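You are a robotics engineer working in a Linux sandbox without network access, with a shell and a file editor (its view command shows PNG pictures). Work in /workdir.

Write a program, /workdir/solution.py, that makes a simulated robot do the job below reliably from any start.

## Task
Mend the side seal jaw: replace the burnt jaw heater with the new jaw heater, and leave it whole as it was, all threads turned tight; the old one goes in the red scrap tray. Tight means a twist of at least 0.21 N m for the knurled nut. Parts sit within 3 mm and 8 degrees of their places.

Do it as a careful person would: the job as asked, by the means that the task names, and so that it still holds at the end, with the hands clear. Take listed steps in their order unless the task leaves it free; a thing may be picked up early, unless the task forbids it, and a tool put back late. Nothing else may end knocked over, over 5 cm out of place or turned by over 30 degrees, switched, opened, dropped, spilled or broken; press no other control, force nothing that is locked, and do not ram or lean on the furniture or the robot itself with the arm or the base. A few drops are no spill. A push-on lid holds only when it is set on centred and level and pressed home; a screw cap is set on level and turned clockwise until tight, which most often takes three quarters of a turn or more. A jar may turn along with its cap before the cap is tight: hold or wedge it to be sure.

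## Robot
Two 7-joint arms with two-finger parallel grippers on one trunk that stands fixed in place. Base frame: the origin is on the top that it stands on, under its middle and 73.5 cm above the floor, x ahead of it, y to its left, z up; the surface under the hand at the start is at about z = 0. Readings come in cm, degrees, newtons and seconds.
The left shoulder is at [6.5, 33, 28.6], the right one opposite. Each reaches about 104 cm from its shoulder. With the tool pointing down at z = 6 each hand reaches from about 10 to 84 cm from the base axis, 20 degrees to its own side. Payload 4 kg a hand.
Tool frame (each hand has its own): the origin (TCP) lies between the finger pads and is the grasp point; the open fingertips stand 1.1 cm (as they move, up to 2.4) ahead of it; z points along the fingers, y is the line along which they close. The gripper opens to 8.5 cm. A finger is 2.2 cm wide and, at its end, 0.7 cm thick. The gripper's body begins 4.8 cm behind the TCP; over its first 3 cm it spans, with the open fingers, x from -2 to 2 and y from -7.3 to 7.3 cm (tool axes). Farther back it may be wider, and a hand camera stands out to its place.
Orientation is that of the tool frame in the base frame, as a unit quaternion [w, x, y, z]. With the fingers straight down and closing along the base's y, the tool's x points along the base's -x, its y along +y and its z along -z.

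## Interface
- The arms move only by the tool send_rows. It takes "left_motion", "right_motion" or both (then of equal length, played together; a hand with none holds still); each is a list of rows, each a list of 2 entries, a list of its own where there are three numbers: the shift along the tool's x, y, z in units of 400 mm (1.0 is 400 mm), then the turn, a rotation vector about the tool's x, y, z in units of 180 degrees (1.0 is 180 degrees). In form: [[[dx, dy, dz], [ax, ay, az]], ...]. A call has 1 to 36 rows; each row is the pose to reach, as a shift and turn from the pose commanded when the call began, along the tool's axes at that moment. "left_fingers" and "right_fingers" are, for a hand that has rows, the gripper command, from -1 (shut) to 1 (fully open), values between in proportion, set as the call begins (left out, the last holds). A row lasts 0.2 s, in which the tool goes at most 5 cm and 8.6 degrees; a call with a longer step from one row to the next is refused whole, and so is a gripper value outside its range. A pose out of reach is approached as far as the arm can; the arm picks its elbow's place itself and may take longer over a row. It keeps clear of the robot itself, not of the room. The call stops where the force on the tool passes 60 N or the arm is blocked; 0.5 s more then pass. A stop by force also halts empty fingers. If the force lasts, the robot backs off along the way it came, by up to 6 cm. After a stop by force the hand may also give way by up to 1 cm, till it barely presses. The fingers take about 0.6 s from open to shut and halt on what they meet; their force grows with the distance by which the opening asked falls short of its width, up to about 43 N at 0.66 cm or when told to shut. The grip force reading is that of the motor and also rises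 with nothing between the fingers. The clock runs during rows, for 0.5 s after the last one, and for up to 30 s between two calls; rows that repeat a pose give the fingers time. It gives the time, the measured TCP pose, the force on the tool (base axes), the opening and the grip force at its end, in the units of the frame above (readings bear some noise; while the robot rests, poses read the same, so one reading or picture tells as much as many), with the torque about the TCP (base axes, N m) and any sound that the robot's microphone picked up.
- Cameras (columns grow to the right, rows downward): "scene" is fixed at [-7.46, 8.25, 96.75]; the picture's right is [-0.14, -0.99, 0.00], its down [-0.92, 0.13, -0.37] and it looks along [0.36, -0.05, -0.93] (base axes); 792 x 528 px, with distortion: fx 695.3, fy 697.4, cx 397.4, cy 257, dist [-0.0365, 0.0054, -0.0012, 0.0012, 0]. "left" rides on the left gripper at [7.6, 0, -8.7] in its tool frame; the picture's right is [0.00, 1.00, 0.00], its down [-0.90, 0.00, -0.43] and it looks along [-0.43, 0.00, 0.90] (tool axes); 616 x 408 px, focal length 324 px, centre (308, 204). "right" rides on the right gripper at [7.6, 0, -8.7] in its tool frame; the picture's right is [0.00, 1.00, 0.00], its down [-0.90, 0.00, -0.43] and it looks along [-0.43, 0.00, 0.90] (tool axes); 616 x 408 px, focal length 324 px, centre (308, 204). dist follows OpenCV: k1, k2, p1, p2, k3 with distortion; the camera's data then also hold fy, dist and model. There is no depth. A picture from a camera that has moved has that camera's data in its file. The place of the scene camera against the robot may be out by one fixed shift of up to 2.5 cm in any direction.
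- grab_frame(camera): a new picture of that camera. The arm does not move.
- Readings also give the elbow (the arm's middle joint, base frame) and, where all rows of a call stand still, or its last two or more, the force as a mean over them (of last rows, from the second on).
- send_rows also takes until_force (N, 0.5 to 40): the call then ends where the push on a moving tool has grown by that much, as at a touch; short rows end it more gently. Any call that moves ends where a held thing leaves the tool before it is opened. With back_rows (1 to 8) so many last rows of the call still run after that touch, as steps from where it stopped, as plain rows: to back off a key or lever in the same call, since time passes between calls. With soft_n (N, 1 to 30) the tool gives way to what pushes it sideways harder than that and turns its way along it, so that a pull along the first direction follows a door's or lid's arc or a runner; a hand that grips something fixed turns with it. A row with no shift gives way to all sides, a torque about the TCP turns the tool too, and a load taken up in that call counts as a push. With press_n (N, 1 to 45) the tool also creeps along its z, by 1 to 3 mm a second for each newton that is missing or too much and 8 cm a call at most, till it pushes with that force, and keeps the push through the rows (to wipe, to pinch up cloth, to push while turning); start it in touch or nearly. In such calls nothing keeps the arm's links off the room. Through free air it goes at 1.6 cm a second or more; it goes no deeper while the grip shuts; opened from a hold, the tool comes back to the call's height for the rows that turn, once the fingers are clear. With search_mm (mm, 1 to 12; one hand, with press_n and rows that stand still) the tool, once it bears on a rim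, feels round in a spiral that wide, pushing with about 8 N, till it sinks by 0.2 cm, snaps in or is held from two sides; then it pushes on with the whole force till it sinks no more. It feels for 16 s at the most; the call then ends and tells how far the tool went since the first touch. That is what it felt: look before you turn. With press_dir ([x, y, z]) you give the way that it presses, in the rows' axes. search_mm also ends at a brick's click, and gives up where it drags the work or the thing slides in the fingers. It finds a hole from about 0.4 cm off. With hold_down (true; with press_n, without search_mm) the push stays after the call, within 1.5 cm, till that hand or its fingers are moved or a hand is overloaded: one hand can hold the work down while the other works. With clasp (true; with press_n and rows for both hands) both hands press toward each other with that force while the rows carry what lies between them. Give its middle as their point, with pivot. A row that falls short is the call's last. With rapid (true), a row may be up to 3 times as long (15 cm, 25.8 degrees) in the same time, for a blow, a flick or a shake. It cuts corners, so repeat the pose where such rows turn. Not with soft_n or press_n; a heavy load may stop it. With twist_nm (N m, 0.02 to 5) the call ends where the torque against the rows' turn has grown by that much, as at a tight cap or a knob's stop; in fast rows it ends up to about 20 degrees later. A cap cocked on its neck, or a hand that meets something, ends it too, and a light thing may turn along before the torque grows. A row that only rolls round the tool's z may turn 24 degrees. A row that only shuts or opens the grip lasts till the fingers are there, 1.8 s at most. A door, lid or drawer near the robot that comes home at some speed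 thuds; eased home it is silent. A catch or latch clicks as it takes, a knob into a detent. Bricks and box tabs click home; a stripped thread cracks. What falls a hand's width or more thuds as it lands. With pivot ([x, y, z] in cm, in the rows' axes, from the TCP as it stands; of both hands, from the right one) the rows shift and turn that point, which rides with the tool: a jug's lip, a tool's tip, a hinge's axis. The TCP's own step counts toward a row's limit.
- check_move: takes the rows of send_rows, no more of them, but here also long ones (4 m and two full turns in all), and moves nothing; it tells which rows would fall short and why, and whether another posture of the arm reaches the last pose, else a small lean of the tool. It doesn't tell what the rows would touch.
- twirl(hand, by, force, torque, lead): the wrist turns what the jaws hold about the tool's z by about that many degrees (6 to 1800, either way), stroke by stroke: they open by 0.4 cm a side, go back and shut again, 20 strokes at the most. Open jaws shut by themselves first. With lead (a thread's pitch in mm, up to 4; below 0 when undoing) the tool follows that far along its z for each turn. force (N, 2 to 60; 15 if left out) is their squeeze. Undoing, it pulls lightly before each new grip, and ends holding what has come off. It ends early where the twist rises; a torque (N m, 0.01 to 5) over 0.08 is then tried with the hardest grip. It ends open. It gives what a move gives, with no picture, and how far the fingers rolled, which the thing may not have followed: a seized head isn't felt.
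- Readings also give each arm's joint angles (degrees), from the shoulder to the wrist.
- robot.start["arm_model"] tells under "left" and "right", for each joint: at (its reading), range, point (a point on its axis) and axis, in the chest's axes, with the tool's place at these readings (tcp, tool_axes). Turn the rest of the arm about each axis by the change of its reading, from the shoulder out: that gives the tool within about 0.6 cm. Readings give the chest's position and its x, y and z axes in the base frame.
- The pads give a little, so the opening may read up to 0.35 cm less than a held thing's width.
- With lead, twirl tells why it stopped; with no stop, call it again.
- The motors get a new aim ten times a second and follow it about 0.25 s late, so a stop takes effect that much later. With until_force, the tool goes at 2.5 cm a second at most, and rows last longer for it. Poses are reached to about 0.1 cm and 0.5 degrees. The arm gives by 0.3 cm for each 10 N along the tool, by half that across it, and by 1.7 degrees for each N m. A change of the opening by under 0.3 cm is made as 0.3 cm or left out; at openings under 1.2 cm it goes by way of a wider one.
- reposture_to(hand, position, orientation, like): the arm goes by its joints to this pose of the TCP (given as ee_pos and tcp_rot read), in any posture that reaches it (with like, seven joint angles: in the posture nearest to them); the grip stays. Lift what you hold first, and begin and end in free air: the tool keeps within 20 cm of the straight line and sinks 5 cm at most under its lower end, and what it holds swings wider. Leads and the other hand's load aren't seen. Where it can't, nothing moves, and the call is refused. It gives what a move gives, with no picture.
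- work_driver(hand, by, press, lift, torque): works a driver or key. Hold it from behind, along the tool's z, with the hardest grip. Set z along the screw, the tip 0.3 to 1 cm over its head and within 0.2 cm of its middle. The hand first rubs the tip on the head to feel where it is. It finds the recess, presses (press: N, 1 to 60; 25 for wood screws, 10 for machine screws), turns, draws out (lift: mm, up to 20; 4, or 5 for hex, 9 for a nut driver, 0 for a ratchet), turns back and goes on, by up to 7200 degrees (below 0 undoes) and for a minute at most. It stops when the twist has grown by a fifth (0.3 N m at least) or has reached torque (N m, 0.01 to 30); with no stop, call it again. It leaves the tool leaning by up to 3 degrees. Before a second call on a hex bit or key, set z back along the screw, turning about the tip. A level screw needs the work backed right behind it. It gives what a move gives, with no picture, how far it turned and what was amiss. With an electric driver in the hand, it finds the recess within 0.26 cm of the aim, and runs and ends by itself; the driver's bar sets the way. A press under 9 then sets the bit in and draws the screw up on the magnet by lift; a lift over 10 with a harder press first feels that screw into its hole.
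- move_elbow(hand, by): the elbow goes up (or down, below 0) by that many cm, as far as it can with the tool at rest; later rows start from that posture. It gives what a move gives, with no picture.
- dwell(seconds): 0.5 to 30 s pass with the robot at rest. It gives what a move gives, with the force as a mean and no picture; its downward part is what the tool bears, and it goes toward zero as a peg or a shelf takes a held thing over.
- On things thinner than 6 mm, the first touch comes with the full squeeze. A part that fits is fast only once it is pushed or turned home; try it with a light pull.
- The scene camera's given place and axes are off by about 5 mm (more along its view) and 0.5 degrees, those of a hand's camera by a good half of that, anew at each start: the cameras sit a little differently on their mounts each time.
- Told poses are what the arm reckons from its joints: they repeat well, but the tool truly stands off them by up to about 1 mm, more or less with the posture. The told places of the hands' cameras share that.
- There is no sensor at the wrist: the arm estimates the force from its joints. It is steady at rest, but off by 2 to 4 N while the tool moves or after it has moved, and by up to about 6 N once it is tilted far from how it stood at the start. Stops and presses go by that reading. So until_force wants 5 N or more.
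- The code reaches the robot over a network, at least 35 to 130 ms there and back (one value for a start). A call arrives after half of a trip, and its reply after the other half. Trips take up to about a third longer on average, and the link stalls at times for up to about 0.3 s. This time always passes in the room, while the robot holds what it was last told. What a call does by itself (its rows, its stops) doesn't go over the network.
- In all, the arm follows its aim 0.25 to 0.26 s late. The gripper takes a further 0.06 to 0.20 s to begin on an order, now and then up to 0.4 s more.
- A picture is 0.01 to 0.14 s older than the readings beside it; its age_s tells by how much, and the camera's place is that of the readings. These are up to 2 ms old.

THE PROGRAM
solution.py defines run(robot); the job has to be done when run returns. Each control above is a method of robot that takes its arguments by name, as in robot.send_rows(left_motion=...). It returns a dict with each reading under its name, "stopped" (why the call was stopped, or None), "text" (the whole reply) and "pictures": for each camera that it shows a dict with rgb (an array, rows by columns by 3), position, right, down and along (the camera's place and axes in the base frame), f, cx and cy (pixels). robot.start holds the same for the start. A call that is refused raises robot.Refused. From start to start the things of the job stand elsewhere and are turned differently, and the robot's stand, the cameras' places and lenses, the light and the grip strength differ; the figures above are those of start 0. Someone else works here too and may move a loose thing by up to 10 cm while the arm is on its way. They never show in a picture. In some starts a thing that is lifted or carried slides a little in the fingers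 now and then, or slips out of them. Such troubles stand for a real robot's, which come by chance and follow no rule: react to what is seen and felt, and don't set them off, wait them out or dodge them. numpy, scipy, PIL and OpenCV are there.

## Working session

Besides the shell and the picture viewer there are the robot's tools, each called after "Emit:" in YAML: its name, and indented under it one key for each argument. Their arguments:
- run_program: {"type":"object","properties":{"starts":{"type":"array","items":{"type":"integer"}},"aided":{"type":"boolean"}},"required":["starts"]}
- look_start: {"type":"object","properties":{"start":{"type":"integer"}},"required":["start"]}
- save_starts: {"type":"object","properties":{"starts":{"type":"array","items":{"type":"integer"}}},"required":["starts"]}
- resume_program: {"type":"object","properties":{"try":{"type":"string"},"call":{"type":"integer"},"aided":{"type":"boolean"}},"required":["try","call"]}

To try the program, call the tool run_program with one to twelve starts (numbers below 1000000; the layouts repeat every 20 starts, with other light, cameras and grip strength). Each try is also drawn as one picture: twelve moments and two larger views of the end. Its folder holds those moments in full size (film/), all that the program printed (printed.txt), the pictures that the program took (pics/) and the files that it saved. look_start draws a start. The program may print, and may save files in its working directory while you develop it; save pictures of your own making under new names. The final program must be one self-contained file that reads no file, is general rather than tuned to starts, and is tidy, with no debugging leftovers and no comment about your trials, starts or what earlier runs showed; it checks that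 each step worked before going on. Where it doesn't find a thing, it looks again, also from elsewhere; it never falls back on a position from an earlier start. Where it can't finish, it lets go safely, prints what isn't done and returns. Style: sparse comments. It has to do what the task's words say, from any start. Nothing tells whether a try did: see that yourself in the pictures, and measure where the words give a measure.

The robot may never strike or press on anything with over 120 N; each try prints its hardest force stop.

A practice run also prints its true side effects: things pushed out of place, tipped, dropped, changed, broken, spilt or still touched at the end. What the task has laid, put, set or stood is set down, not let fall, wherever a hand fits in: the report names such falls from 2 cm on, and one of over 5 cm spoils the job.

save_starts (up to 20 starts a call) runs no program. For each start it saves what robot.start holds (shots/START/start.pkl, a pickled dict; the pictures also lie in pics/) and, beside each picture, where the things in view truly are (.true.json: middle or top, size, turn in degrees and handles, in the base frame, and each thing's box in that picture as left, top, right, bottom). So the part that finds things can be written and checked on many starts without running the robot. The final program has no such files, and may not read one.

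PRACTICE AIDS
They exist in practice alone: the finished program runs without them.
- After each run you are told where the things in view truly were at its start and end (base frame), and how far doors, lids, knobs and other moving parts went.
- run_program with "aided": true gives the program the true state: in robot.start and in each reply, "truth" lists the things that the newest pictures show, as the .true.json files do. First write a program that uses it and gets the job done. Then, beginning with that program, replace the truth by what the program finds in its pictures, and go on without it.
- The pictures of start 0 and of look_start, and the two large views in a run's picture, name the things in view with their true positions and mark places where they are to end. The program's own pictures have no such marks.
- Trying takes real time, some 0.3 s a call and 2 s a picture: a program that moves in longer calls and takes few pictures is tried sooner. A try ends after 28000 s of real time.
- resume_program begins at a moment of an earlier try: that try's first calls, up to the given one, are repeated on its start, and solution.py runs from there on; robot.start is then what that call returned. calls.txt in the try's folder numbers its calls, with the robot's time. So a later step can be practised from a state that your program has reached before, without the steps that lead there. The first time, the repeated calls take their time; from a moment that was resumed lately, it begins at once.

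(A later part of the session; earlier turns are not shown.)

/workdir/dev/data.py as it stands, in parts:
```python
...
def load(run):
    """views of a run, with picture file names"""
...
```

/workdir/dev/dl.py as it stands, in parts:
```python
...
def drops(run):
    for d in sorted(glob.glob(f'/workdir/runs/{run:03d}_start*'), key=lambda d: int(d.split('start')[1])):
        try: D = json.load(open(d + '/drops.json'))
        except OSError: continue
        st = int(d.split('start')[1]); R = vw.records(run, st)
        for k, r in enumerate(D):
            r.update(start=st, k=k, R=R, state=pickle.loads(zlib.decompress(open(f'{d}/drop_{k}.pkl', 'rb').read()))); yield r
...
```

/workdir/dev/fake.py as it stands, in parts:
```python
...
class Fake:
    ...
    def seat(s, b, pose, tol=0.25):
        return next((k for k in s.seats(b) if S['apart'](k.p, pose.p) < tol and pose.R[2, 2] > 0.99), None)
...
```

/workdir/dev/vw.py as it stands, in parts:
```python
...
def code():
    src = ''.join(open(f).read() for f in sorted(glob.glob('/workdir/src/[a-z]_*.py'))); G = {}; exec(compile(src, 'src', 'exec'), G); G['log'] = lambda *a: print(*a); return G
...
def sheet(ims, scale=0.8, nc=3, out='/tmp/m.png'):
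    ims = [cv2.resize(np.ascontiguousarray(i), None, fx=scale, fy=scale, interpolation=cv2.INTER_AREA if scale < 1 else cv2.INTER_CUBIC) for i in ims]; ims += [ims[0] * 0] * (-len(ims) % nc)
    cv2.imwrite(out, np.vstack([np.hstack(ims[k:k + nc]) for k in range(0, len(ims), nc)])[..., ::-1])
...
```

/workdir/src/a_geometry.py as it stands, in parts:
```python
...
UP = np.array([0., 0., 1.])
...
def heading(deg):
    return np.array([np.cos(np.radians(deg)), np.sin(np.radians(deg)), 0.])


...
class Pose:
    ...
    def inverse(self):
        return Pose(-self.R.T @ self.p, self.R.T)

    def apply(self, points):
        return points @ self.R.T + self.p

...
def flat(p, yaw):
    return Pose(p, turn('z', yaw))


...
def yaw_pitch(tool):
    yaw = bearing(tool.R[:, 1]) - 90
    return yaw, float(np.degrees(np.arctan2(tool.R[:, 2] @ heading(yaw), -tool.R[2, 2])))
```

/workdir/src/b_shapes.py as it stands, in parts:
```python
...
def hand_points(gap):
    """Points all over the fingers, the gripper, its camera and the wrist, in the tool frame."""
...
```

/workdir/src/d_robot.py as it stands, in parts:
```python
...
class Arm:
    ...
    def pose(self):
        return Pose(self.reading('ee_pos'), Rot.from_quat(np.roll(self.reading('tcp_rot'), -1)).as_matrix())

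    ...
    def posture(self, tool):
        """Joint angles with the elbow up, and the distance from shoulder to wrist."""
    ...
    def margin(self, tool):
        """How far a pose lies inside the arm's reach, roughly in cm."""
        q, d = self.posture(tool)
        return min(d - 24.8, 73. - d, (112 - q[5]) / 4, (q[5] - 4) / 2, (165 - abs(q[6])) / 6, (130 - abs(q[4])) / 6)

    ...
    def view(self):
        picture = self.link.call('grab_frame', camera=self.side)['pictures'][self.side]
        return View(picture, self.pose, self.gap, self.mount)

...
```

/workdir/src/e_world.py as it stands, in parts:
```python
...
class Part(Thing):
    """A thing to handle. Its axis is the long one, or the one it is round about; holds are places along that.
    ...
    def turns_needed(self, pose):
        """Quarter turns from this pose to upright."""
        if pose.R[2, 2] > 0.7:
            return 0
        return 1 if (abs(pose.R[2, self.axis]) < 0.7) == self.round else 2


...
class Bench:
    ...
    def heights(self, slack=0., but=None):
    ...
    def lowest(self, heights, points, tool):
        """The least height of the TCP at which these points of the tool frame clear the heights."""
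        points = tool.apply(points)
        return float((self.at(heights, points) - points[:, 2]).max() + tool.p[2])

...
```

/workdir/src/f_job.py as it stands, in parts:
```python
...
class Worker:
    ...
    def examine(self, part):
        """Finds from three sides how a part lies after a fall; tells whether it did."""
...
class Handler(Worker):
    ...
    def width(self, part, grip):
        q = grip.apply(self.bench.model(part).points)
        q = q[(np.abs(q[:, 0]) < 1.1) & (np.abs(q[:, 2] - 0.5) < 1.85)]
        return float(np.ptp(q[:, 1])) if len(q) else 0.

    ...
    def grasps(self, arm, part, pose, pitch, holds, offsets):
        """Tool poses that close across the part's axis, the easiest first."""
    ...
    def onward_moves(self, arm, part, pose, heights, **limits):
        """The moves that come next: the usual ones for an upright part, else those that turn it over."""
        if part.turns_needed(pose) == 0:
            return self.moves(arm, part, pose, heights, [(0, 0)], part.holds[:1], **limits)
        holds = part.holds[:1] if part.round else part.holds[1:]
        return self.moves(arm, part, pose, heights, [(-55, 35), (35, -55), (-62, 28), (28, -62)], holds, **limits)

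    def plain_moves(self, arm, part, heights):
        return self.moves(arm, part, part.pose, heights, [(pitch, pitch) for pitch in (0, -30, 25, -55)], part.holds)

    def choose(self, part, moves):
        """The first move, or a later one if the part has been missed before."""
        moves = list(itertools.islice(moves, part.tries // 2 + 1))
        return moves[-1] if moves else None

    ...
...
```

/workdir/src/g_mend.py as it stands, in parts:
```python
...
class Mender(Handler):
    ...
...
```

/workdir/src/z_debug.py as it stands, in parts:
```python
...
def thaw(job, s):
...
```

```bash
                        and next(self.onward_moves(main, part, pose, heights, margin=margin, offsets=[0]), None)):
                    return tool
        raise Failed(f'there is no room for the {part.name}')

    def put_down(self, part, pitch=None):
        """Sets the held part on the table, with the pitch nearest to the given one that has its axis level or upright."""
        def squared(pitch):
            return pitch + wrap(bearing(part.seat.R[::-2, part.axis]) - pitch, 90)
        pitch = squared(yaw_pitch(self.arm.pose)[1] if pitch is None else pitch)
        tool = self.free_spot(part, pitch)
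        self.travel(tool.raised(3))
        self.look()
        tool = down(tool.p, yaw_pitch(tool)[0], squared(pitch))
        self.travel(tool.raised(2.5 - self.bottom(part, tool * part.seat))) if tool.angle_to(self.arm.pose) > 2 else None
        if not self.touch(tool.raised(-self.bottom(part, tool * part.seat) - 0.9)) or self.bottom(part, part.pose) > 1.2:
            self.bench.bare[apart(self.bench.cells, part.pose.p) < 4] = 0
            raise Failed(f'the {part.name} did not meet the table')
        self.let_go(part)
        part.level = abs(pitch) < 20 and part.seat.R[2, 2] > 0.99
        if part.level:
            part.seat = flat(at_height(part.seat.p, part.resting(np.eye(3)).p[2]), bearing(part.seat.R[:, 0]))

    def improve(self, part, turn_over=True):
        """One move toward upright, in the open and within the main arm's reach for a part that lies awkwardly."""
        for slack, arm in itertools.product((0.5, 0), self.arms):
            heights = self.bench.heights(slack, part)
            moves = self.plain_moves(arm, part, heights)
            if turn_over and part.level and part.turns_needed(part.pose):
                moves = itertools.chain(self.onward_moves(arm, part, part.pose, heights), moves)
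            move = self.choose(part, moves)
            if move:
                self.use(arm)
                self.approach(part, *move[:2])
                self.close_on(part)
                return self.put_down(part, move[2])
        part.level = False
        raise Failed(f'the fingers cannot get at the {part.name}')

    def seating_pose(self, part, yaw):
        """The tool pose that has the held part in its berth on the jaw; for a round part the yaw is free."""
        pose, grip = part.jaw.pose * part.berth, part.seat.inverse()
        return pose * flat([0, 0, 0], (yaw - yaw_pitch(pose * grip)[0]) * part.round) * grip

    def hover(self, base, where):
        """Takes the held part to a pose that depends on where a thing stands, and makes sure that it still stands there."""
        for _ in range(3):
            self.travel(where())
            before = base.seat
            if not self.sight(base, self.look()):
                self.locate(base)
            elif apart(base.seat.p, before.p) < 0.6:
                return
        raise Failed(f'the {base.name} does not stay put')

    def insert(self, part, yaw):
        """Lowers the held part into its berth, feeling for the way in."""
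        def above():
            return part.pose.p[2] - part.berth.p[2]
        for _ in range(3):
            self.hover(part.jaw, lambda: self.seating_pose(part, yaw()).raised(part.entry + 2))
            self.travel(self.seating_pose(part, yaw()).raised(part.entry + 1))
            for feel in (False, True):
                if feel and above() > 0:
                    self.check(self.arm.send([STILL] * 5, press_n=8, search_mm=5, press_dir=(-self.arm.pose.R[2]).tolist()), expected=True)
                met = self.touch(self.arm.pose.raised(-max(above(), 0) - 0.7))
                self.look(pressing=True)
                note(f'insert {feel} {met} {above():.2f}', part, part.pose)  #dbg
                if met and abs(above()) < 0.35:
                    return self.let_go(part, part.jaw, part.berth)
            self.check(self.arm.follow([self.arm.pose.raised(max(0, part.entry + 2 - above()))], 1))
        raise Failed(f'the {part.name} does not go in')


EOF
cat > src/g_mend.py <<'EOF'
# ---------------------------------------------------------------- the job

class Mender(Handler):
    def __init__(self, robot):
        upright, over, sides = np.eye(3), turn('x', 180), (turn('x', 90), turn('x', -90))
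        lying = (upright, turn('y', 90), turn('y', -90))
        self.jaw, self.holder, self.tray = Thing('jaw', JAW, JAW_SOLID), Thing('heater holder', HOLDER), Thing('scrap tray', TRAY, TRAY_WALLS)
        self.nuts = [Nut(f'{which} nut', NUT, 2, (0,), (upright, over, *sides), self.jaw, Pose([x, 0, 13.7]), 0.9)
                     for which, x in (('first', STUD), ('second', -STUD))]
        self.guard = Part('heat guard', GUARD, 0, (0, 3.5, -3.5), (upright, over, *sides), self.jaw, Pose([0, 0, 11.5]), 1.8)
        self.bar = Part('terminal bar', BAR, 0, (0, 3.5, -3.5), (upright, *sides), self.jaw, Pose([0, 0, 11.8]), 3.4)
        self.burnt, self.sound, self.new = (Part(name, heater_shape('steel', 'white'), 2, (2.65, 0, -2.5), lying, self.jaw, Pose([x, 0, 7.2]), 6.1)
                                            for name, x in (('burnt heater', BORE), ('sound heater', -BORE), ('new heater', 0)))
        self.new.base, self.new.seat = self.holder, Pose([SOCKET, 0, 5])
        self.new.other_seats.append((self.holder, self.new.seat))
        super().__init__(robot, [self.jaw, self.holder, self.tray], [*self.nuts, self.guard, self.bar, self.burnt, self.sound, self.new])

    def overview(self):
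        """Pictures of the bench from high up, by both hands."""
        waiting = [(self.arms[1], (45, -18, 38)), (self.arms[0], (42, 20, 38))] * 2
        while waiting:
            arm, p = waiting.pop(0)
            try:
                arm.follow([arm.pose.raised(max(0, 37 - arm.pose.p[2]))], gap=8.5)
                arm.repose(down(p, 180))
            except Failed:
                continue
            waiting = [entry for entry in waiting if entry[0] is not arm]
            yield arm.view()
        for arm in self.arms:
            for p, swing in itertools.product(arm.stations(), (0, 110, -110)):
                arm.follow(arm.route(down(p, arm.easy_yaw(p) + swing))[1:])
                yield arm.view()

    def survey(self):
        views, scores = [], dict.fromkeys(self.bases, 0.)
        for view in self.overview():
            views.append(view)
            for thing in scores:
                model = self.bench.model(thing)
                guesses = sweep(model, Pose(), [view], disc([40, 0], 55, 0.8), np.arange(0, 360 if thing is self.holder else 180, 10.), 0.8)
                pose, score = best_fit(model, guesses, [view], ON_TABLE, 1.2)
                note('survey', thing, pose, score, view, model)  #dbg
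                if score > scores[thing]:
                    thing.seat, scores[thing] = pose, score
            if len(views) > 1 and min(scores.values()) > (0.66 if len(views) < 8 else 0.55):
                break
        if min(scores.values()) < 0.5:
            raise GiveUp(f'the {min(scores, key=scores.get).name} is nowhere to be seen')
        for view in views:
            self.bench.absorb(view)
        spots = [self.jaw.pose.apply(np.array([s * x, 0, z])) for s in (1, -1) for x, z in ((STUD, 15), (STUD, 22), (BORE, 11.6))]
        self.arms.sort(key=lambda arm: -min(3, *map(arm.ease, spots)))
        self.arm = self.arms[1]
        self.stand_by()
        self.arm = self.arms[0]
        self.arm.used = True

    def along_jaw(self):
        easy = self.arm.easy_yaw(self.jaw.pose.p)
        return easy + wrap(bearing(self.jaw.pose.R[:, 0]) - easy, 180)

    def wound_back(self, nut, deg):
        """The yaw from which the wrist can roll a stroke either way."""
        return self.arm.easy_yaw((self.jaw.pose * nut.home).p) + deg / 2

    def final_moves(self, part):
        """The moves by which the main arm takes a part off the jaw, or from elsewhere to where it belongs."""
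        main, heights = self.arms[0], self.bench.heights(0.5, part)
        if part.base is self.jaw:
            nut = part in self.nuts
            tool = down(part.pose.p + (part.holds[0] + 1.75) * UP, self.wound_back(part, -150) if nut else self.along_jaw())
            return [(tool, self.width(part, tool.inverse() * part.pose) + (1.1 if nut else 2))]
        if part is self.burnt:
            return self.plain_moves(main, part, heights)
        if part.turns_needed(part.pose) or not part.level:
            return []
        moves = self.onward_moves(main, part, part.pose, heights * (part.base is None))
        carry = self.jaw.pose * part.home * part.pose.inverse()
        return moves if part.round else sorted(moves, key=lambda move: -min(main.margin(carry * move[0]), 2))

    def take(self, part):
        """Gets a part into the main hand, after putting it right if it lies awkwardly."""
        if self.held is part and self.arm is self.arms[0] and (part is self.burnt or part.seat.R[2, 2] < -0.95):
            return
        if self.held:
            self.put_down(self.held)
        for _ in range(6):
            self.find(part)
            if part.base is self.jaw:
                self.use(self.arms[0])
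            move = self.choose(part, self.final_moves(part))
            if move:
                self.use(self.arms[0])
                self.approach(part, *move[:2])
                return self.unscrew(part) if part in self.nuts and part.base is self.jaw else self.close_on(part)
            self.improve(part, part is not self.burnt)
        raise Failed(f'the {part.name} stays awkward')

    def stroke(self, nut, deg, grip):
        way = int(np.sign(deg))
        self.check(self.arm.roll(deg, way * nut.THREAD / nut.STROKES, grip))
        nut.engaged += way
        nut.seat = nut.berth
        self.check(self.arm.roll(-deg, gap=3.8))

    def unscrew(self, nut):
        for _ in range(5):
            while nut.engaged > 0:
                self.stroke(nut, -150, 2.1)
            self.check(self.arm.roll(-75, gap=2.1))
            self.close_on(nut)
            gripping = self.arm.pose
            if not self.touch(gripping.raised(1), 0.25, 8):
                return
            self.arm.follow([gripping])
            self.let_go(nut, self.jaw, nut.berth)
            self.check(self.arm.roll(75))
            nut.engaged = 2
        raise Failed(f'the {nut.name} does not come off')

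    def take_off(self, part):
        for _ in range(4):
            if part.base is not None:
                self.take(part)
                self.put_down(part)
            self.find(part)
            if part.base is None and part.pose.p[2] < 6:
                return self.use(self.arms[0])
            if part.base is None:
                self.improve(part)
        raise Failed(f'the {part.name} is not out of the way')

    def tell_heaters_apart(self):
        view = self.locate(self.jaw)
        ring = corners(rod(1.1, 3.64, 3.64)[0])
        light = [np.median(sample(view.light, view.pixels(part.pose.apply(ring))[None])) for part in (self.burnt, self.sound)]
        note(f'heads {light}', self.jaw, self.jaw.pose)  #dbg
        if min(light) > 0.75 * max(light):
            raise Failed('the heaters look alike')
        if light[0] > light[1]:
            self.burnt.home, self.sound.home = self.sound.home, self.burnt.home
        self.burnt.seat, self.sound.seat, self.new.home = self.burnt.home, self.sound.home, self.burnt.home
        self.burnt.shape = heater_shape('dark', 'dark')
        self.bench.models.clear()

    def in_tray(self, part):
        return part.base is None and (np.abs(self.tray.pose.inverse().apply(part.pose.p)) < [7.5, 5, 3.5]).all()

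    def tray_pose(self, part):
        """The tool pose that brings the held heater lowest into the tray, with its tip toward one end."""
        options, heights, points = [], self.bench.heights(0.5), self.moving_points(3.4)
        for yaw, pitch in itertools.product(bearing(self.tray.pose.R[:, 0]) + np.array([0, 180]), (0, -30, 30, -45)):
            tool = down([0, 0, 0], yaw, pitch)
            tip, axis = (tool * part.seat).apply(-4.3 * UP), (tool * part.seat).R[:, 2]
            tool.p = self.tray.pose.p - tip - 3.8 * heading(bearing(axis))
            tool.p[2] = self.bench.lowest(heights, points, tool)
            if axis[2] < 0.9:
                options.append(((tool * part.seat).p[2] + 10 * max(0, 1.5 - self.arm.margin(tool)), tool))
        return min(options, key=lambda option: option[0])[1]

    def scrap(self, part):
        for _ in range(4):
            if part.base is None:
                self.find(part)
            if self.in_tray(part):
                return self.use(self.arms[0])
            self.take(part)
            self.hover(self.tray, lambda: self.viewpoint(self.tray.pose.p + 18 * UP, [yaw_pitch(self.tray_pose(part))[0]]))
            tool = self.tray_pose(part)
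            self.travel(tool.raised(2))
            self.touch(tool.raised(-0.8))
            self.let_go(part)
            rest = part.resting(turn('z', bearing(part.seat.R[:, 2])) @ turn('y', 90))
            part.seat, part.level = Pose(at_height(self.tray.pose.p, 0.4) + rest.p, rest.R), False
            self.check(self.arm.follow([self.arm.pose.raised(7)], 1.5))
        raise Failed(f'the {part.name} is not in the tray')

    def install(self, part):
        if part.lost:
            self.find(part)
        if part.base is not self.jaw or part.jammed:
            self.take(part)
            part.jammed = False
            self.insert(part, functools.partial(self.wound_back, part, 142) if part in self.nuts else self.along_jaw)
        self.use(self.arms[0])
        if part in self.nuts:
            self.tighten(part)
        excess = self.height_on_jaw(part) - part.home.p[2]
        note(f'height {excess:.2f}', self.jaw, self.jaw.pose)  #dbg
        if abs(excess) > 0.35:
            part.seat, part.jammed = part.home.raised(excess), True
            raise Failed(f'the {part.name} is not down in its place')

    def height_on_jaw(self, part):
        """Measures how high a part sits on the jaw; takes it for lost if it is not there."""
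        view, model = self.locate(self.jaw), self.bench.model(part)
        poses = [fit(model, part.pose.raised(z), [view], (0.03, 0.03, 0.5, 0.01, 0.01, 0.5), (5, 3, 2)) for z in (0, 0.6, 1.2)]
        support, height = max((view.support(model, pose), pose.p[2]) for pose in poses)
        note(f'heights {[(round(view.support(model, pose), 2), round(pose.p[2], 2)) for pose in poses]}', self.jaw, self.jaw.pose)  #dbg
        if support < 0.2:
            self.lose(part)
            raise Failed(f'the {part.name} is not on the jaw')
        return height

    def tighten(self, nut):
        for _ in range(3):
            self.locate(self.jaw)
            self.approach(nut, down(nut.pose.p + 1.75 * UP, self.wound_back(nut, 142)), 3.8)
            while nut.engaged < nut.STROKES:
                self.stroke(nut, 142, 2.5)
            stop = self.link.call('twirl', hand=self.arm.side, by=720, force=25, torque=0.4, lead=1)['stopped'] or ''
            if 'rose' in stop or 'too hard' in stop:
                return
        nut.jammed = True
        raise Failed(f'the {nut.name} does not get tight')

    def withdraw(self):
        """Puts down what is held and lifts the hand clear."""
        self.link.max_clock, self.link.max_calls = self.link.state['clock'] + 300, self.link.calls + 100
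        with contextlib.suppress(Exception):
            if self.held:
                self.put_down(self.held)
        with contextlib.suppress(Exception):
            if self.held:
                self.touch(Pose(at_height(self.arm.pose.p, 2), self.arm.pose.R), 0.5)
                self.let_go(self.held)
        with contextlib.suppress(Exception):
            self.arm.follow([self.arm.pose.raised(max(0, 33 - self.arm.pose.p[2]))], 2)

    def steps(self):
        steps = [('find the jaw, the heater holder and the tray', self.survey), ('measure the jaw', self.calibrate)]
        steps += [(f'take off the {part.name}', functools.partial(self.take_off, part)) for part in (*self.nuts, self.guard, self.bar)]
        steps += [('pick out the burnt heater', self.tell_heaters_apart), ('scrap the burnt heater', functools.partial(self.scrap, self.burnt))]
        return steps + [(f'fit the {part.name}', functools.partial(self.install, part)) for part in (self.new, self.bar, self.guard, *self.nuts)]

    def persist(self, step):
        for _ in range(8):
            try:
                return step()
            except Failed as why:
                print(f'{why}; trying again')
                oops(self, why)  #dbg
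        raise GiveUp('it fails again and again')


def run(robot):
    mender = Mender(robot)
    todo = mender.steps()
    todo = begin(mender, todo)  #dbg
    try:
        while todo:
            mark(mender, todo)  #dbg
            mender.persist(todo[0][1])
            todo.pop(0)
        print('The heater is replaced and both nuts are tight.')
    except Exception as why:
        print(f'Stopped: {why}. Not done: ' + '; '.join(name for name, _ in todo) + '.')
        oops(mender, why)  #dbg
    mender.withdraw()


EOF
python3 - <<'EOF'
p='/workdir/src/a_geometry.py'; s=open(p).read(); s=s.replace("import copy\n","import contextlib\nimport copy\n"); open(p,'w').write(s)
p='/workdir/src/e_world.py'; s=open(p).read()
s=s.replace('''    def resting(self, R):''','''    def seats(self):
        return []

    def resting(self, R):''',1)
open(p,'w').write(s)
p='/workdir/src/z_debug.py'; s=open(p).read()
s=s.replace("dict(things=T, arms=[(a.side, pk(a.mount)) for a in job.arms]","dict(things=T, used=[a.side for a in job.arms if a.used], arms=[(a.side, pk(a.mount)) for a in job.arms]")
s=s.replace("    for side, m in s['arms']: by[side].mount = Pose(*m)\n","    for side, m in s['arms']: by[side].mount = Pose(*m); by[side].used = side in s.get('used', [s['arms'][0][0]])\n")
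s=s.replace("traceback.format_exc().splitlines(True)[-9:]","traceback.format_exc().splitlines(True)[-14:]")
s=s.replace("dump(job, f'state_{job.link.calls}.pkl')\ndef mark","job.jaw.seat and dump(job, f'state_{job.link.calls}.pkl')\ndef mark")
open(p,'w').write(s)
EOF
python3 build.py dev && (timeout 500 python3 dev/fake.py 0 1 > /tmp/f0.txt 2>&1 & timeout 500 python3 dev/fake.py 1 2 > /tmp/f1.txt 2>&1; wait; cat /tmp/f0.txt /tmp/f1.txt; grep -A14 OOPS /tmp/fake0/log.txt | head -60)
```

```text
1482 lines
   [knurled nut falls 0.0 to [34.8 26.6  0.8] up [ 0. -0.  1.]]
   [knurled nut falls 0.0 to [34.3  1.9  0.8] up [ 0. -0.  1.]]
   [heat guard falls 0.0 to [18.8  7.5  1.4] up [-0. -0.  1.]]
   [terminal bar falls 0.0 to [29.3 -4.5  0.8] up [0. 0. 1.]]
   [burnt jaw heater falls 3.3 to [ 25.5 -23.7   1.2] up [0. 1. 0.]]
The heater is replaced and both nuts are tight.
clock 578 cpu 29 views 58 [('knurl', [4.6, -0.0, 13.7], 1.0, 2160.0), ('knurl', [-4.6, 0.0, 13.7], 1.0, 2160.0), ('heat ', [0.0, 0.0, 11.5], 1.0, 0), ('termi', [0.0, 0.0, 11.8], 1.0, 0), ('burnt', [1.7, -0.0, 1.2], 0.0, 0), ('jaw h', [-2.1, 0.0, 7.2], 1.0, 0), ('jaw h', [2.1, 0.0, 7.2], 1.0, 0)]
Traceback (most recent call last):
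  File "/workdir/dev/fake.py", line 151, in <module>
    r = Fake(layout, seed, drops); t = time.time(); S['run'](r)
  File "/workdir/dev/fake.py", line 42, in __init__
    s.tray = Body('scrap tray', S['TRAY'], at('red scrap tray'), S['TRAY_WALLS'])
                                           ~~^^^^^^^^^^^^^^^^^^
  File "/workdir/dev/fake.py", line 39, in <lambda>
    at = lambda n: flat([*T[n].get('centre', T[n].get('top'))[:2], 0], T[n]['yaw'])
                          ~^^^
KeyError: 'red scrap tray'
```

```bash
cd /workdir && cat > dev/t23.py <<'EOF'
import sys, time; sys.path.insert(0,'/workdir/dev'); import dl, vw, cv2, numpy as np, types
G=vw.code(); globals().update({k:v for k,v in G.items() if not k.startswith('__') and k not in ('time',)})
NOTES=[]; G['note']=lambda tag,thing,pose,score=0,*a: NOTES.append((tag,pose,score))
def job_of(r):
    job=Mender(types.SimpleNamespace(start=dict(clock=0))); thaw(job,r['state']); return job
half=int(sys.argv[1]); only=sys.argv[2:] 
for n,r in enumerate(dl.drops(15)):
    t=r['truth']
    if not t or (n%2!=half and not only) or only and f"{r['start']}.{r['k']}" not in only: continue
    job=job_of(r); part=[p for p in job.bench.things if p.name==r['part']][0]; t0=time.time()
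    for nut in job.nuts: nut.engaged=0
    job.look_round=lambda p,**k:[vw.view(G,r['R'][k]) for k in r['close']]
    c=np.array(t['centre']); part.seat=Pose(c+[1,0.5,0],part.seat.R); NOTES.clear()
    ok=job.examine(part); s=f"{r['start']}.{r['k']} {r['part'][-6:]} z{c[2]} {'ok' if ok else 'NO'} "+'/'.join(f'{x[2]:.2f}' for x in NOTES[:2])+' '+(NOTES[2][0][5:] if len(NOTES)>2 else 'seat')
    s+=f" e{np.linalg.norm(part.pose.p-c):.1f} t{np.degrees(np.arccos(part.pose.R[2,2])):.0f}/{t['tilt']}{'' if part.level else ' LEAN'} {time.time()-t0:.0f}s"
    if ok and part.base is None:
        kind='NONE'
        if job.choose(part,job.final_moves(part)): kind='final'
        else:
          for slack,arm in itertools.product((0.5,0),job.arms):
            h=job.bench.heights(slack,part)
            m=next(job.onward_moves(arm,part,part.pose,h),None) if part.level and part.turns_needed(part.pose) and part is not job.burnt else None
            m2=m or next(job.plain_moves(arm,part,h),None)
            if m2: kind=f"{'turn' if m else 'plain'}{yaw_pitch(m2[0])[1]:.0f} {arm.side[0]} {slack}"; break
        s+=' '+kind
    if ok:
        ghost=Part('ghost',part.shape,part.axis,part.holds,part.rests,job.jaw,part.home,1); ghost.base=None; ghost.seat=flat(job.jaw.pose.p+3*heading(n*70.)+2*UP,0); ghost.lost=True; job.bench.things.append(ghost); NOTES.clear()
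        if job.examine(ghost): s+=' | FALSE '+'/'.join(f'{x[2]:.2f}' for x in NOTES[:2])+' '+(NOTES[2][0][5:] if len(NOTES)>2 else 'seat')+f' {np.round(job.jaw.pose.inverse().apply(ghost.pose.p))}'
    print(s,flush=True)
EOF
(OMP_NUM_THREADS=1 timeout 570 python3 dev/t23.py 0 > /tmp/a0.txt 2>&1 & OMP_NUM_THREADS=1 timeout 570 python3 dev/t23.py 1 > /tmp/a1.txt 2>&1; wait; sort -k2,2 /tmp/a0.txt /tmp/a1.txt)
```

```text
11.2  guard z1.4 ok 0.92/0.91 132 True e0.0 t0/0 4s final
12.2  guard z11.6 ok 0.64 seat e0.1 t0/0 2s
14.2  guard z12.4 ok 0.28/0.71 94 True e0.1 t48/47 LEAN 7s plain0 l 0.5
15.2  guard z1.4 ok 0.89/0.88 223 True e0.1 t180/180 3s turn35 l 0.5
16.2  guard z1.4 ok 0.93/0.93 219 True e0.1 t180/180 3s plain0 r 0.5
17.2  guard z11.6 ok 0.61 seat e0.1 t0/0 2s
6.2  guard z1.4 ok 0.89/0.91 225 True e0.1 t180/180 3s plain0 l 0.5
7.2  guard z1.4 ok 0.88/0.90 133 True e0.0 t0/0 3s final
8.2  guard z1.4 ok 0.90/0.89 132 True e0.1 t0/0 3s final
11.3 al bar z1.4 ok 0.89/0.88 115 True e0.0 t90/90 2s plain0 l 0.5
13.3 al bar z2.0 ok 0.43/0.75 109 True e0.1 t57/122 LEAN 4s plain-30 r 0
15.3 al bar z0.8 ok 0.95/0.97 129 True e0.0 t0/180 2s plain0 r 0.5
16.3 al bar z0.8 ok 0.95/0.95 109 True e0.1 t0/0 3s plain0 r 0.5
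6.3 al bar z11.8 ok 0.74 seat e0.1 t0/0 1s
7.3 al bar z0.8 ok 0.92/0.92 122 True e0.1 t0/0 3s plain0 r 0.5
9.3 al bar z0.8 ok 0.89/0.90 123 True e0.1 t0/180 3s final
11.4 heater z4.7 ok 0.69/0.70 41 True e0.0 t0/0 5s final
11.5 heater z4.3 ok 0.70/0.71 41 True e0.1 t0/0 5s final
13.4 heater z5.7 ok 0.53/0.61 25 True e0.0 t0/0 5s plain0 r 0
13.5 heater z0.7 ok 0.60/0.64 60 True e0.1 t90/88 6s plain0 r 0.5
15.4 heater z4.3 ok 0.79/0.80 42 True e0.0 t0/0 2s final
15.5 heater z0.7 ok 0.45/0.52 50 True e0.2 t90/88 5s plain-30 l 0
16.4 heater z7.2 ok 0.61 seat e0.1 t0/0 1s
16.5 heater z1.4 ok 0.54/0.62 44 True e0.6 t90/99 5s turn28 r 0.5
7.4 heater z7.2 ok 0.68 seat e0.1 t0/0 1s
7.5 heater z4.3 ok 0.73/0.79 42 True e0.0 t0/0 2s final
9.4 heater z4.7 ok 0.70/0.70 33 True e0.1 t0/0 5s final
9.5 heater z5.0 ok 0.62 seat e0.2 t0/0 1s
11.1 nd nut z0.8 ok 0.81/0.83 36 True e0.0 t0/0 1s final
12.1 nd nut z0.8 ok 0.81/0.83 37 True e0.0 t0/0 2s final
13.1 nd nut z0.8 ok 0.66/0.74 53 True e0.0 t180/180 2s turn-55 r 0.5
14.1 nd nut z0.8 ok 0.73/0.80 36 True e0.0 t0/0 2s final
15.1 nd nut z1.4 ok 0.60/0.61 34 True e0.1 t90/90 4s plain25 l 0
16.1 nd nut z0.8 ok 0.78/0.82 36 True e0.1 t0/0 1s final
17.1 nd nut z2.2 ok 0.58/0.62 31 True e0.1 t0/0 4s plain25 l 0
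6.1 nd nut z0.8 ok 0.75/0.75 40 True e0.1 t0/0 2s plain-30 l 0.5
7.1 nd nut z0.8 ok 0.74/0.78 32 True e0.1 t0/0 1s final
8.1 nd nut z0.8 ok 0.70/0.71 54 True e0.1 t180/180 5s turn35 l 0.5
9.1 nd nut z2.2 ok 0.61/0.68 36 True e0.1 t180/180 4s turn35 r 0.5
10.0 st nut z0.8 ok 0.66/0.69 52 True e0.0 t180/180 5s turn35 l 0.5
11.0 st nut z0.8 ok 0.71/0.70 32 True e0.0 t0/0 4s plain25 l 0.5
12.0 st nut z0.8 ok 0.69/0.69 54 True e0.1 t180/180 5s turn35 l 0.5
13.0 st nut z0.8 ok 0.74/0.83 37 True e0.0 t0/0 1s final
14.0 st nut z0.8 ok 0.72/0.78 36 True e0.0 t0/0 2s final
15.0 st nut z1.4 ok 0.49/0.50 33 True e0.1 t90/90 4s turn35 l 0.5
16.0 st nut z0.8 ok 0.73/0.75 52 True e0.1 t180/180 2s turn28 r 0.5
17.0 st nut z0.8 ok 0.69/0.73 38 True e0.0 t0/0 1s final
6.0 st nut z0.8 ok 0.74/0.77 54 True e0.1 t180/180 2s turn35 l 0.5
7.0 st nut z0.8 ok 0.76/0.80 22 True e0.0 t0/0 1s NONE
8.0 st nut z0.8 ok 0.66/0.66 53 True e0.0 t180/180 5s turn35 l 0.5
9.0 st nut z0.8 ok 0.72/0.72 51 True e0.1 t180/180 2s turn35 r 0.5
```

```bash
cd /workdir && cat > dev/t24.py <<'EOF'
import sys; sys.path.insert(0,'/workdir/dev'); import dl, vw, numpy as np
for r in dl.drops(15):
    k=f"{r['start']}.{r['k']}"
    if k in sys.argv[1:]:
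        p,R=map(np.array,r['state']['things']['jaw']['seat']); c=np.array(r['truth']['centre'])
        print(k,r['part'],c,'in jaw',np.round(R.T@(c-p),1),'dist L',round(np.linalg.norm(c[:2]-[6,33]),1),'R',round(np.linalg.norm(c[:2]-[6,-33]),1), r['close'])
EOF
python3 dev/t24.py 7.0 16.2 6.2 11.3 13.3 15.3 16.3 7.3 13.4 13.5 16.5 13.1 9.1 16.0 9.0 6.1 11.0 15.1 17.1 15.5; python3 dev/vw.py 15 7 $(python3 dev/t24.py 7.0 | sed 's/.*\[\([0-9, ]*\)\]$/\1/; s/ //g') 0.8 3
```

```text
6.1 second nut [11.5 -8.1  0.8] in jaw [-10.5   5.5   0.8] dist L 41.5 R 25.5 [19, 20, 21]
6.2 heat guard [28.5 -2.7  1.4] in jaw [-10.8 -12.4   1.4] dist L 42.2 R 37.7 [27, 28, 29]
7.0 first nut [-1.9  9.   0.8] in jaw [16.  21.   0.8] dist L 25.3 R 42.7 [11, 12, 13]
7.3 terminal bar [31.  24.   0.8] in jaw [-5.7 -8.   0.8] dist L 26.6 R 62.2 [35, 36, 37]
9.0 first nut [35.  28.3  0.8] in jaw [17.2  0.7  0.8] dist L 29.4 R 67.8 [11, 12, 13]
9.1 second nut [31.2 18.1  2.2] in jaw [ 7.5 -4.2  2.2] dist L 29.3 R 57.0 [19, 20, 21]
11.0 first nut [32.5 21.2  0.8] in jaw [10.   0.5  0.8] dist L 29.0 R 60.3 [11, 12, 13]
11.3 terminal bar [35.2 22.6  1.4] in jaw [12.8 -0.7  1.4] dist L 31.0 R 62.8 [35, 36, 37]
13.1 second nut [44.  14.7  0.8] in jaw [-22.6  -4.1   0.8] dist L 42.2 R 61.0 [19, 20, 21]
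13.3 terminal bar [33.7 32.8  2. ] in jaw [-2.2 -8.   2. ] dist L 27.7 R 71.4 [41, 42, 43]
13.4 burnt heater [25.3 26.2  5.7] in jaw [-1.8  2.6  5.7] dist L 20.5 R 62.3 [50, 51, 52]
13.5 new heater [48.5 -0.5  0.7] in jaw [-37.2   2.2   0.7] dist L 54.1 R 53.5 [58, 59, 60]
15.1 second nut [23.8 -7.   1.4] in jaw [-10.9  -5.1   1.4] dist L 43.8 R 31.5 [19, 20, 21]
15.3 terminal bar [52.8 21.7  0.8] in jaw [23.5 17.   0.8] dist L 48.1 R 72.0 [35, 36, 37]
15.5 new heater [49.4 -6.7  0.7] in jaw [ 14.2 -10.1   0.7] dist L 58.8 R 50.7 [52, 53, 54]
16.0 first nut [28.4  3.8  0.8] in jaw [-12.4 -10.    0.8] dist L 36.8 R 43.1 [11, 12, 13]
16.2 heat guard [43.1 16.5  1.4] in jaw [  5.  -18.6   1.4] dist L 40.6 R 61.9 [27, 28, 29]
16.3 terminal bar [33.  23.5  0.8] in jaw [ 7.5 -6.6  0.8] dist L 28.6 R 62.6 [35, 36, 37]
16.5 new heater [30.9 15.9  1.4] in jaw [-0.3 -7.6  1.4] dist L 30.2 R 54.9 [52, 53, 54]
17.1 second nut [35.6  8.2  2.2] in jaw [-1.8 -3.4  2.2] dist L 38.6 R 50.7 [19, 20, 21]
```

View /tmp/m.png

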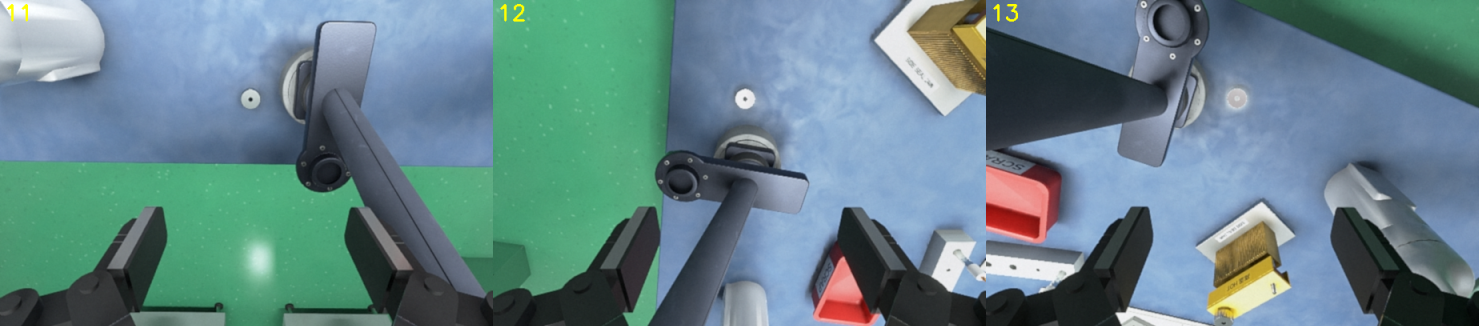

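```bash
cd /workdir && python3 - <<'EOF'
import pickle,glob
s=pickle.load(open('shots/0/start.pkl','rb')); print([j['range'] for j in s['arm_model']['left']['joints']] if 'joints' in s['arm_model']['left'] else s['arm_model']['left'])
EOF
cat > dev/t25.py <<'EOF'
import sys, time; sys.path.insert(0,'/workdir/dev'); import dl, vw, cv2, numpy as np, types
G=vw.code(); globals().update({k:v for k,v in G.items() if not k.startswith('__') and k not in ('time',)}); G['note']=lambda *a:0
ims=[]
for n,r in enumerate(dl.drops(15)):
    if f"{r['start']}.{r['k']}" not in sys.argv[1:]: continue
    job=Mender(types.SimpleNamespace(start=dict(clock=0))); thaw(job,r['state']); part=[p for p in job.bench.things if p.name==r['part']][0]
    job.look_round=lambda p,**k:[vw.view(G,r['R'][k]) for k in r['close']]
    part.seat=Pose(r['truth']['centre'],part.seat.R); job.examine(part); h=job.bench.heights(0.5,part); print(r['start'],r['k'],[a.side for a in job.arms])
    for pitch in (0,-30,25):
      for tool in list(job.grasps(job.arms[0],part,part.pose,pitch,[0],[0]))[:2]:
        print('  ',np.round(yaw_pitch(tool)),[round(a.margin(tool),1) for a in job.arms],np.round(job.arms[0].posture(tool)[0]), round(job.bench.lowest(h,hand_points(job.width(part,tool.inverse()*part.pose)+1.2),tool)-tool.p[2],1))
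    im=cv2.applyColorMap((h*9).astype(np.uint8),cv2.COLORMAP_VIRIDIS)[...,::-1].copy(); i=((part.pose.p[:2]-job.bench.CORNER)/0.5).astype(int); cv2.circle(im,(int(i[1]),int(i[0])),3,(255,0,0),-1); ims.append(im[::-1,::-1])
vw.sheet(ims,1.2,3)
EOF
python3 dev/t25.py 16.2 15.3 13.5 13.1 16.0 7.3
```

```text
{'at': [85.45, -20.02, 59.82, 102.01, 17.22, 88.45, 152.31], 'range': [[-175.0, 175.0], [-126.0, 126.0], [-175.0, 175.0], [2.0, 145.0], [-175.0, 175.0], [-117.0, 117.0], [-175.0, 175.0]], 'point': [[6.0, 33.0, -12.83], [6.54, 33.04, 0.0], [6.6, 40.27, 19.77], [5.75, 46.91, 39.73], [23.92, 36.69, 39.35], [33.29, 31.75, 39.06], [33.28, 31.74, 22.31]], 'axis': [[0.0, 0.0, -1.0], [0.9968, 0.0793, 0.0], [-0.0272, 0.3413, 0.9396], [0.4367, 0.8495, -0.296], [0.8852, -0.4645, -0.0272], [0.4647, 0.8855, 0.0], [-0.0002, 0.0001, -1.0]], 'slides': [False, False, False, False, False, False, False], 'tcp': [33.28, 31.74, 8.11], 'tool_axes': [[-1.0, -0.0001, 0.0002], [-0.0001, 1.0, 0.0001], [-0.0002, 0.0001, -1.0]]}
7 3 ['right', 'left']
   [-56.   0.] [np.float64(10.5), np.float64(2.2)] [66. 58.  0. 64.  0. 57. 58.] 6.9
   [-236.    0.] [np.float64(7.1), np.float64(2.2)] [  66.   58.    0.   64.   -0.   57. -122.] 6.9
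   [-56. -30.] [np.float64(9.7), np.float64(-0.7)] [ 52.  55.   0.  84. -46.  42. 107.] 7.0
   [-236.  -30.] [np.float64(0.7), np.float64(-8.2)] [  77.   80.    0.   21.   22.  100. -134.] 1.0
   [-56.  25.] [np.float64(2.4), np.float64(-7.2)] [76. 74.  0. 32. 18. 90. 45.] 1.5
   [-236.   25.] [np.float64(13.6), np.float64(13.7)] [ 54.  54.   0.  81. -37.  41. -83.] 7.4
13 1 ['right', 'left']
   [-129.    0.] [np.float64(11.8), np.float64(12.6)] [51. 57.  0. 68.  0. 55.  0.] -0.3
   [-144.    0.] [np.float64(11.8), np.float64(12.6)] [ 51.  57.   0.  68.  -0.  55. -15.] 17.0
   [-129.  -30.] [np.float64(-8.3), np.float64(3.6)] [  51.   46.    0.  107. -180.    3.  180.] -0.3
   [-144.  -30.] [np.float64(3.0), np.float64(2.9)] [  57.   47.    0.  105.   92.   10. -110.] -0.3
   [-129.   25.] [np.float64(-1.8), np.float64(15.8)] [ 51.  88.   0.   0.   0. 117.   0.] 21.8
   [-144.   25.] [np.float64(-1.4), np.float64(14.2)] [ 49.  88.   0.   0.  -6. 116. -14.] 21.8
13 5 ['right', 'left']
   [-171.    0.] [np.float64(17.0), np.float64(16.8)] [ 37.  49.   0.  87.  -0.  44. -28.] -0.2
   [9. 0.] [np.float64(2.2), np.float64(5.4)] [ 37.  49.   0.  87.   0.  44. 152.] -0.2
   [-171.  -30.] [np.float64(4.7), np.float64(6.9)] [  49.   44.    0.  116.  101.   19. -137.] 0.2
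   [  9. -30.] [np.float64(0.8), np.float64(2.8)] [ 31.  70.   0.  44. -11.  94. 160.] 18.0
   [-171.   25.] [np.float64(6.8), np.float64(8.4)] [ 32.  66.   0.  53.  -9.  85. -20.] 16.0
   [ 9. 25.] [np.float64(5.7), np.float64(11.6)] [ 46.  43.   0. 112.  73.  15.  73.] 0.0
15 3 ['left', 'right']
   [-192.    0.] [np.float64(16.3), np.float64(0.8)] [14. 44.  0. 99. -0. 37. -2.] 17.0
   [-12.   0.] [np.float64(-2.2), np.float64(0.8)] [ 14.  44.   0.  99.   0.  37. 178.] 16.6
   [-192.  -30.] [np.float64(-7.8), np.float64(7.2)] [  14.   40.    0.  131.  177.   21. -179.] 12.7
   [-12. -30.] [np.float64(-2.3), np.float64(-8.0)] [ 13.  64.   0.  59.  -1.  87. 179.] 23.8
   [-192.   25.] [np.float64(8.3), np.float64(-6.5)] [13. 60.  0. 66. -1. 79. -1.] 23.6
   [-12.  25.] [np.float64(-7.4), np.float64(6.5)] [ 14.  39.   0. 126. 175.  10.   3.] -0.3
16 0 ['right', 'left']
   [-121.    0.] [np.float64(13.2), np.float64(9.0)] [ 59.  40.   0. 109.  -0.  30.  -0.] -0.3
   [-136.    0.] [np.float64(13.2), np.float64(9.2)] [ 59.  40.   0. 109.  -0.  30. -15.] -0.3
   [-121.  -30.] [np.float64(-8.3), np.float64(1.9)] [  59.   40.    0.  140.  180.   30. -180.] -0.3
   [-136.  -30.] [np.float64(-4.2), np.float64(2.3)] [  67.   40.    0.  139.  155.   28. -178.] 0.4
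   [-121.   25.] [np.float64(10.3), np.float64(9.5)] [59. 55.  0. 79. -0. 71. -0.] 1.7
   [-136.   25.] [np.float64(10.5), np.float64(13.1)] [55. 55.  0. 80. -5. 70. -9.] 2.3
16 2 ['right', 'left']
   [-128.    0.] [np.float64(10.8), np.float64(12.0)] [53. 58.  0. 65. -0. 57. -1.] 16.4
   [52.  0.] [np.float64(-2.3), np.float64(10.2)] [ 53.  58.   0.  65.   0.  57. 179.] 8.8
   [-128.  -30.] [np.float64(-4.6), np.float64(3.1)] [  54.   47.    0.  105.  158.    2. -159.] -0.5
   [ 52. -30.] [np.float64(-5.1), np.float64(2.9)] [ 53.  89.   0.   0.  -0. 121. 179.] 22.3
   [-128.   25.] [np.float64(-2.7), np.float64(16.1)] [ 53.  88.   0.   0.  -0. 117.  -1.] 22.0
   [52. 25.] [np.float64(-1.7), np.float64(13.6)] [ 53.  47.   0.  99.   4.   8. 175.] -0.6
```

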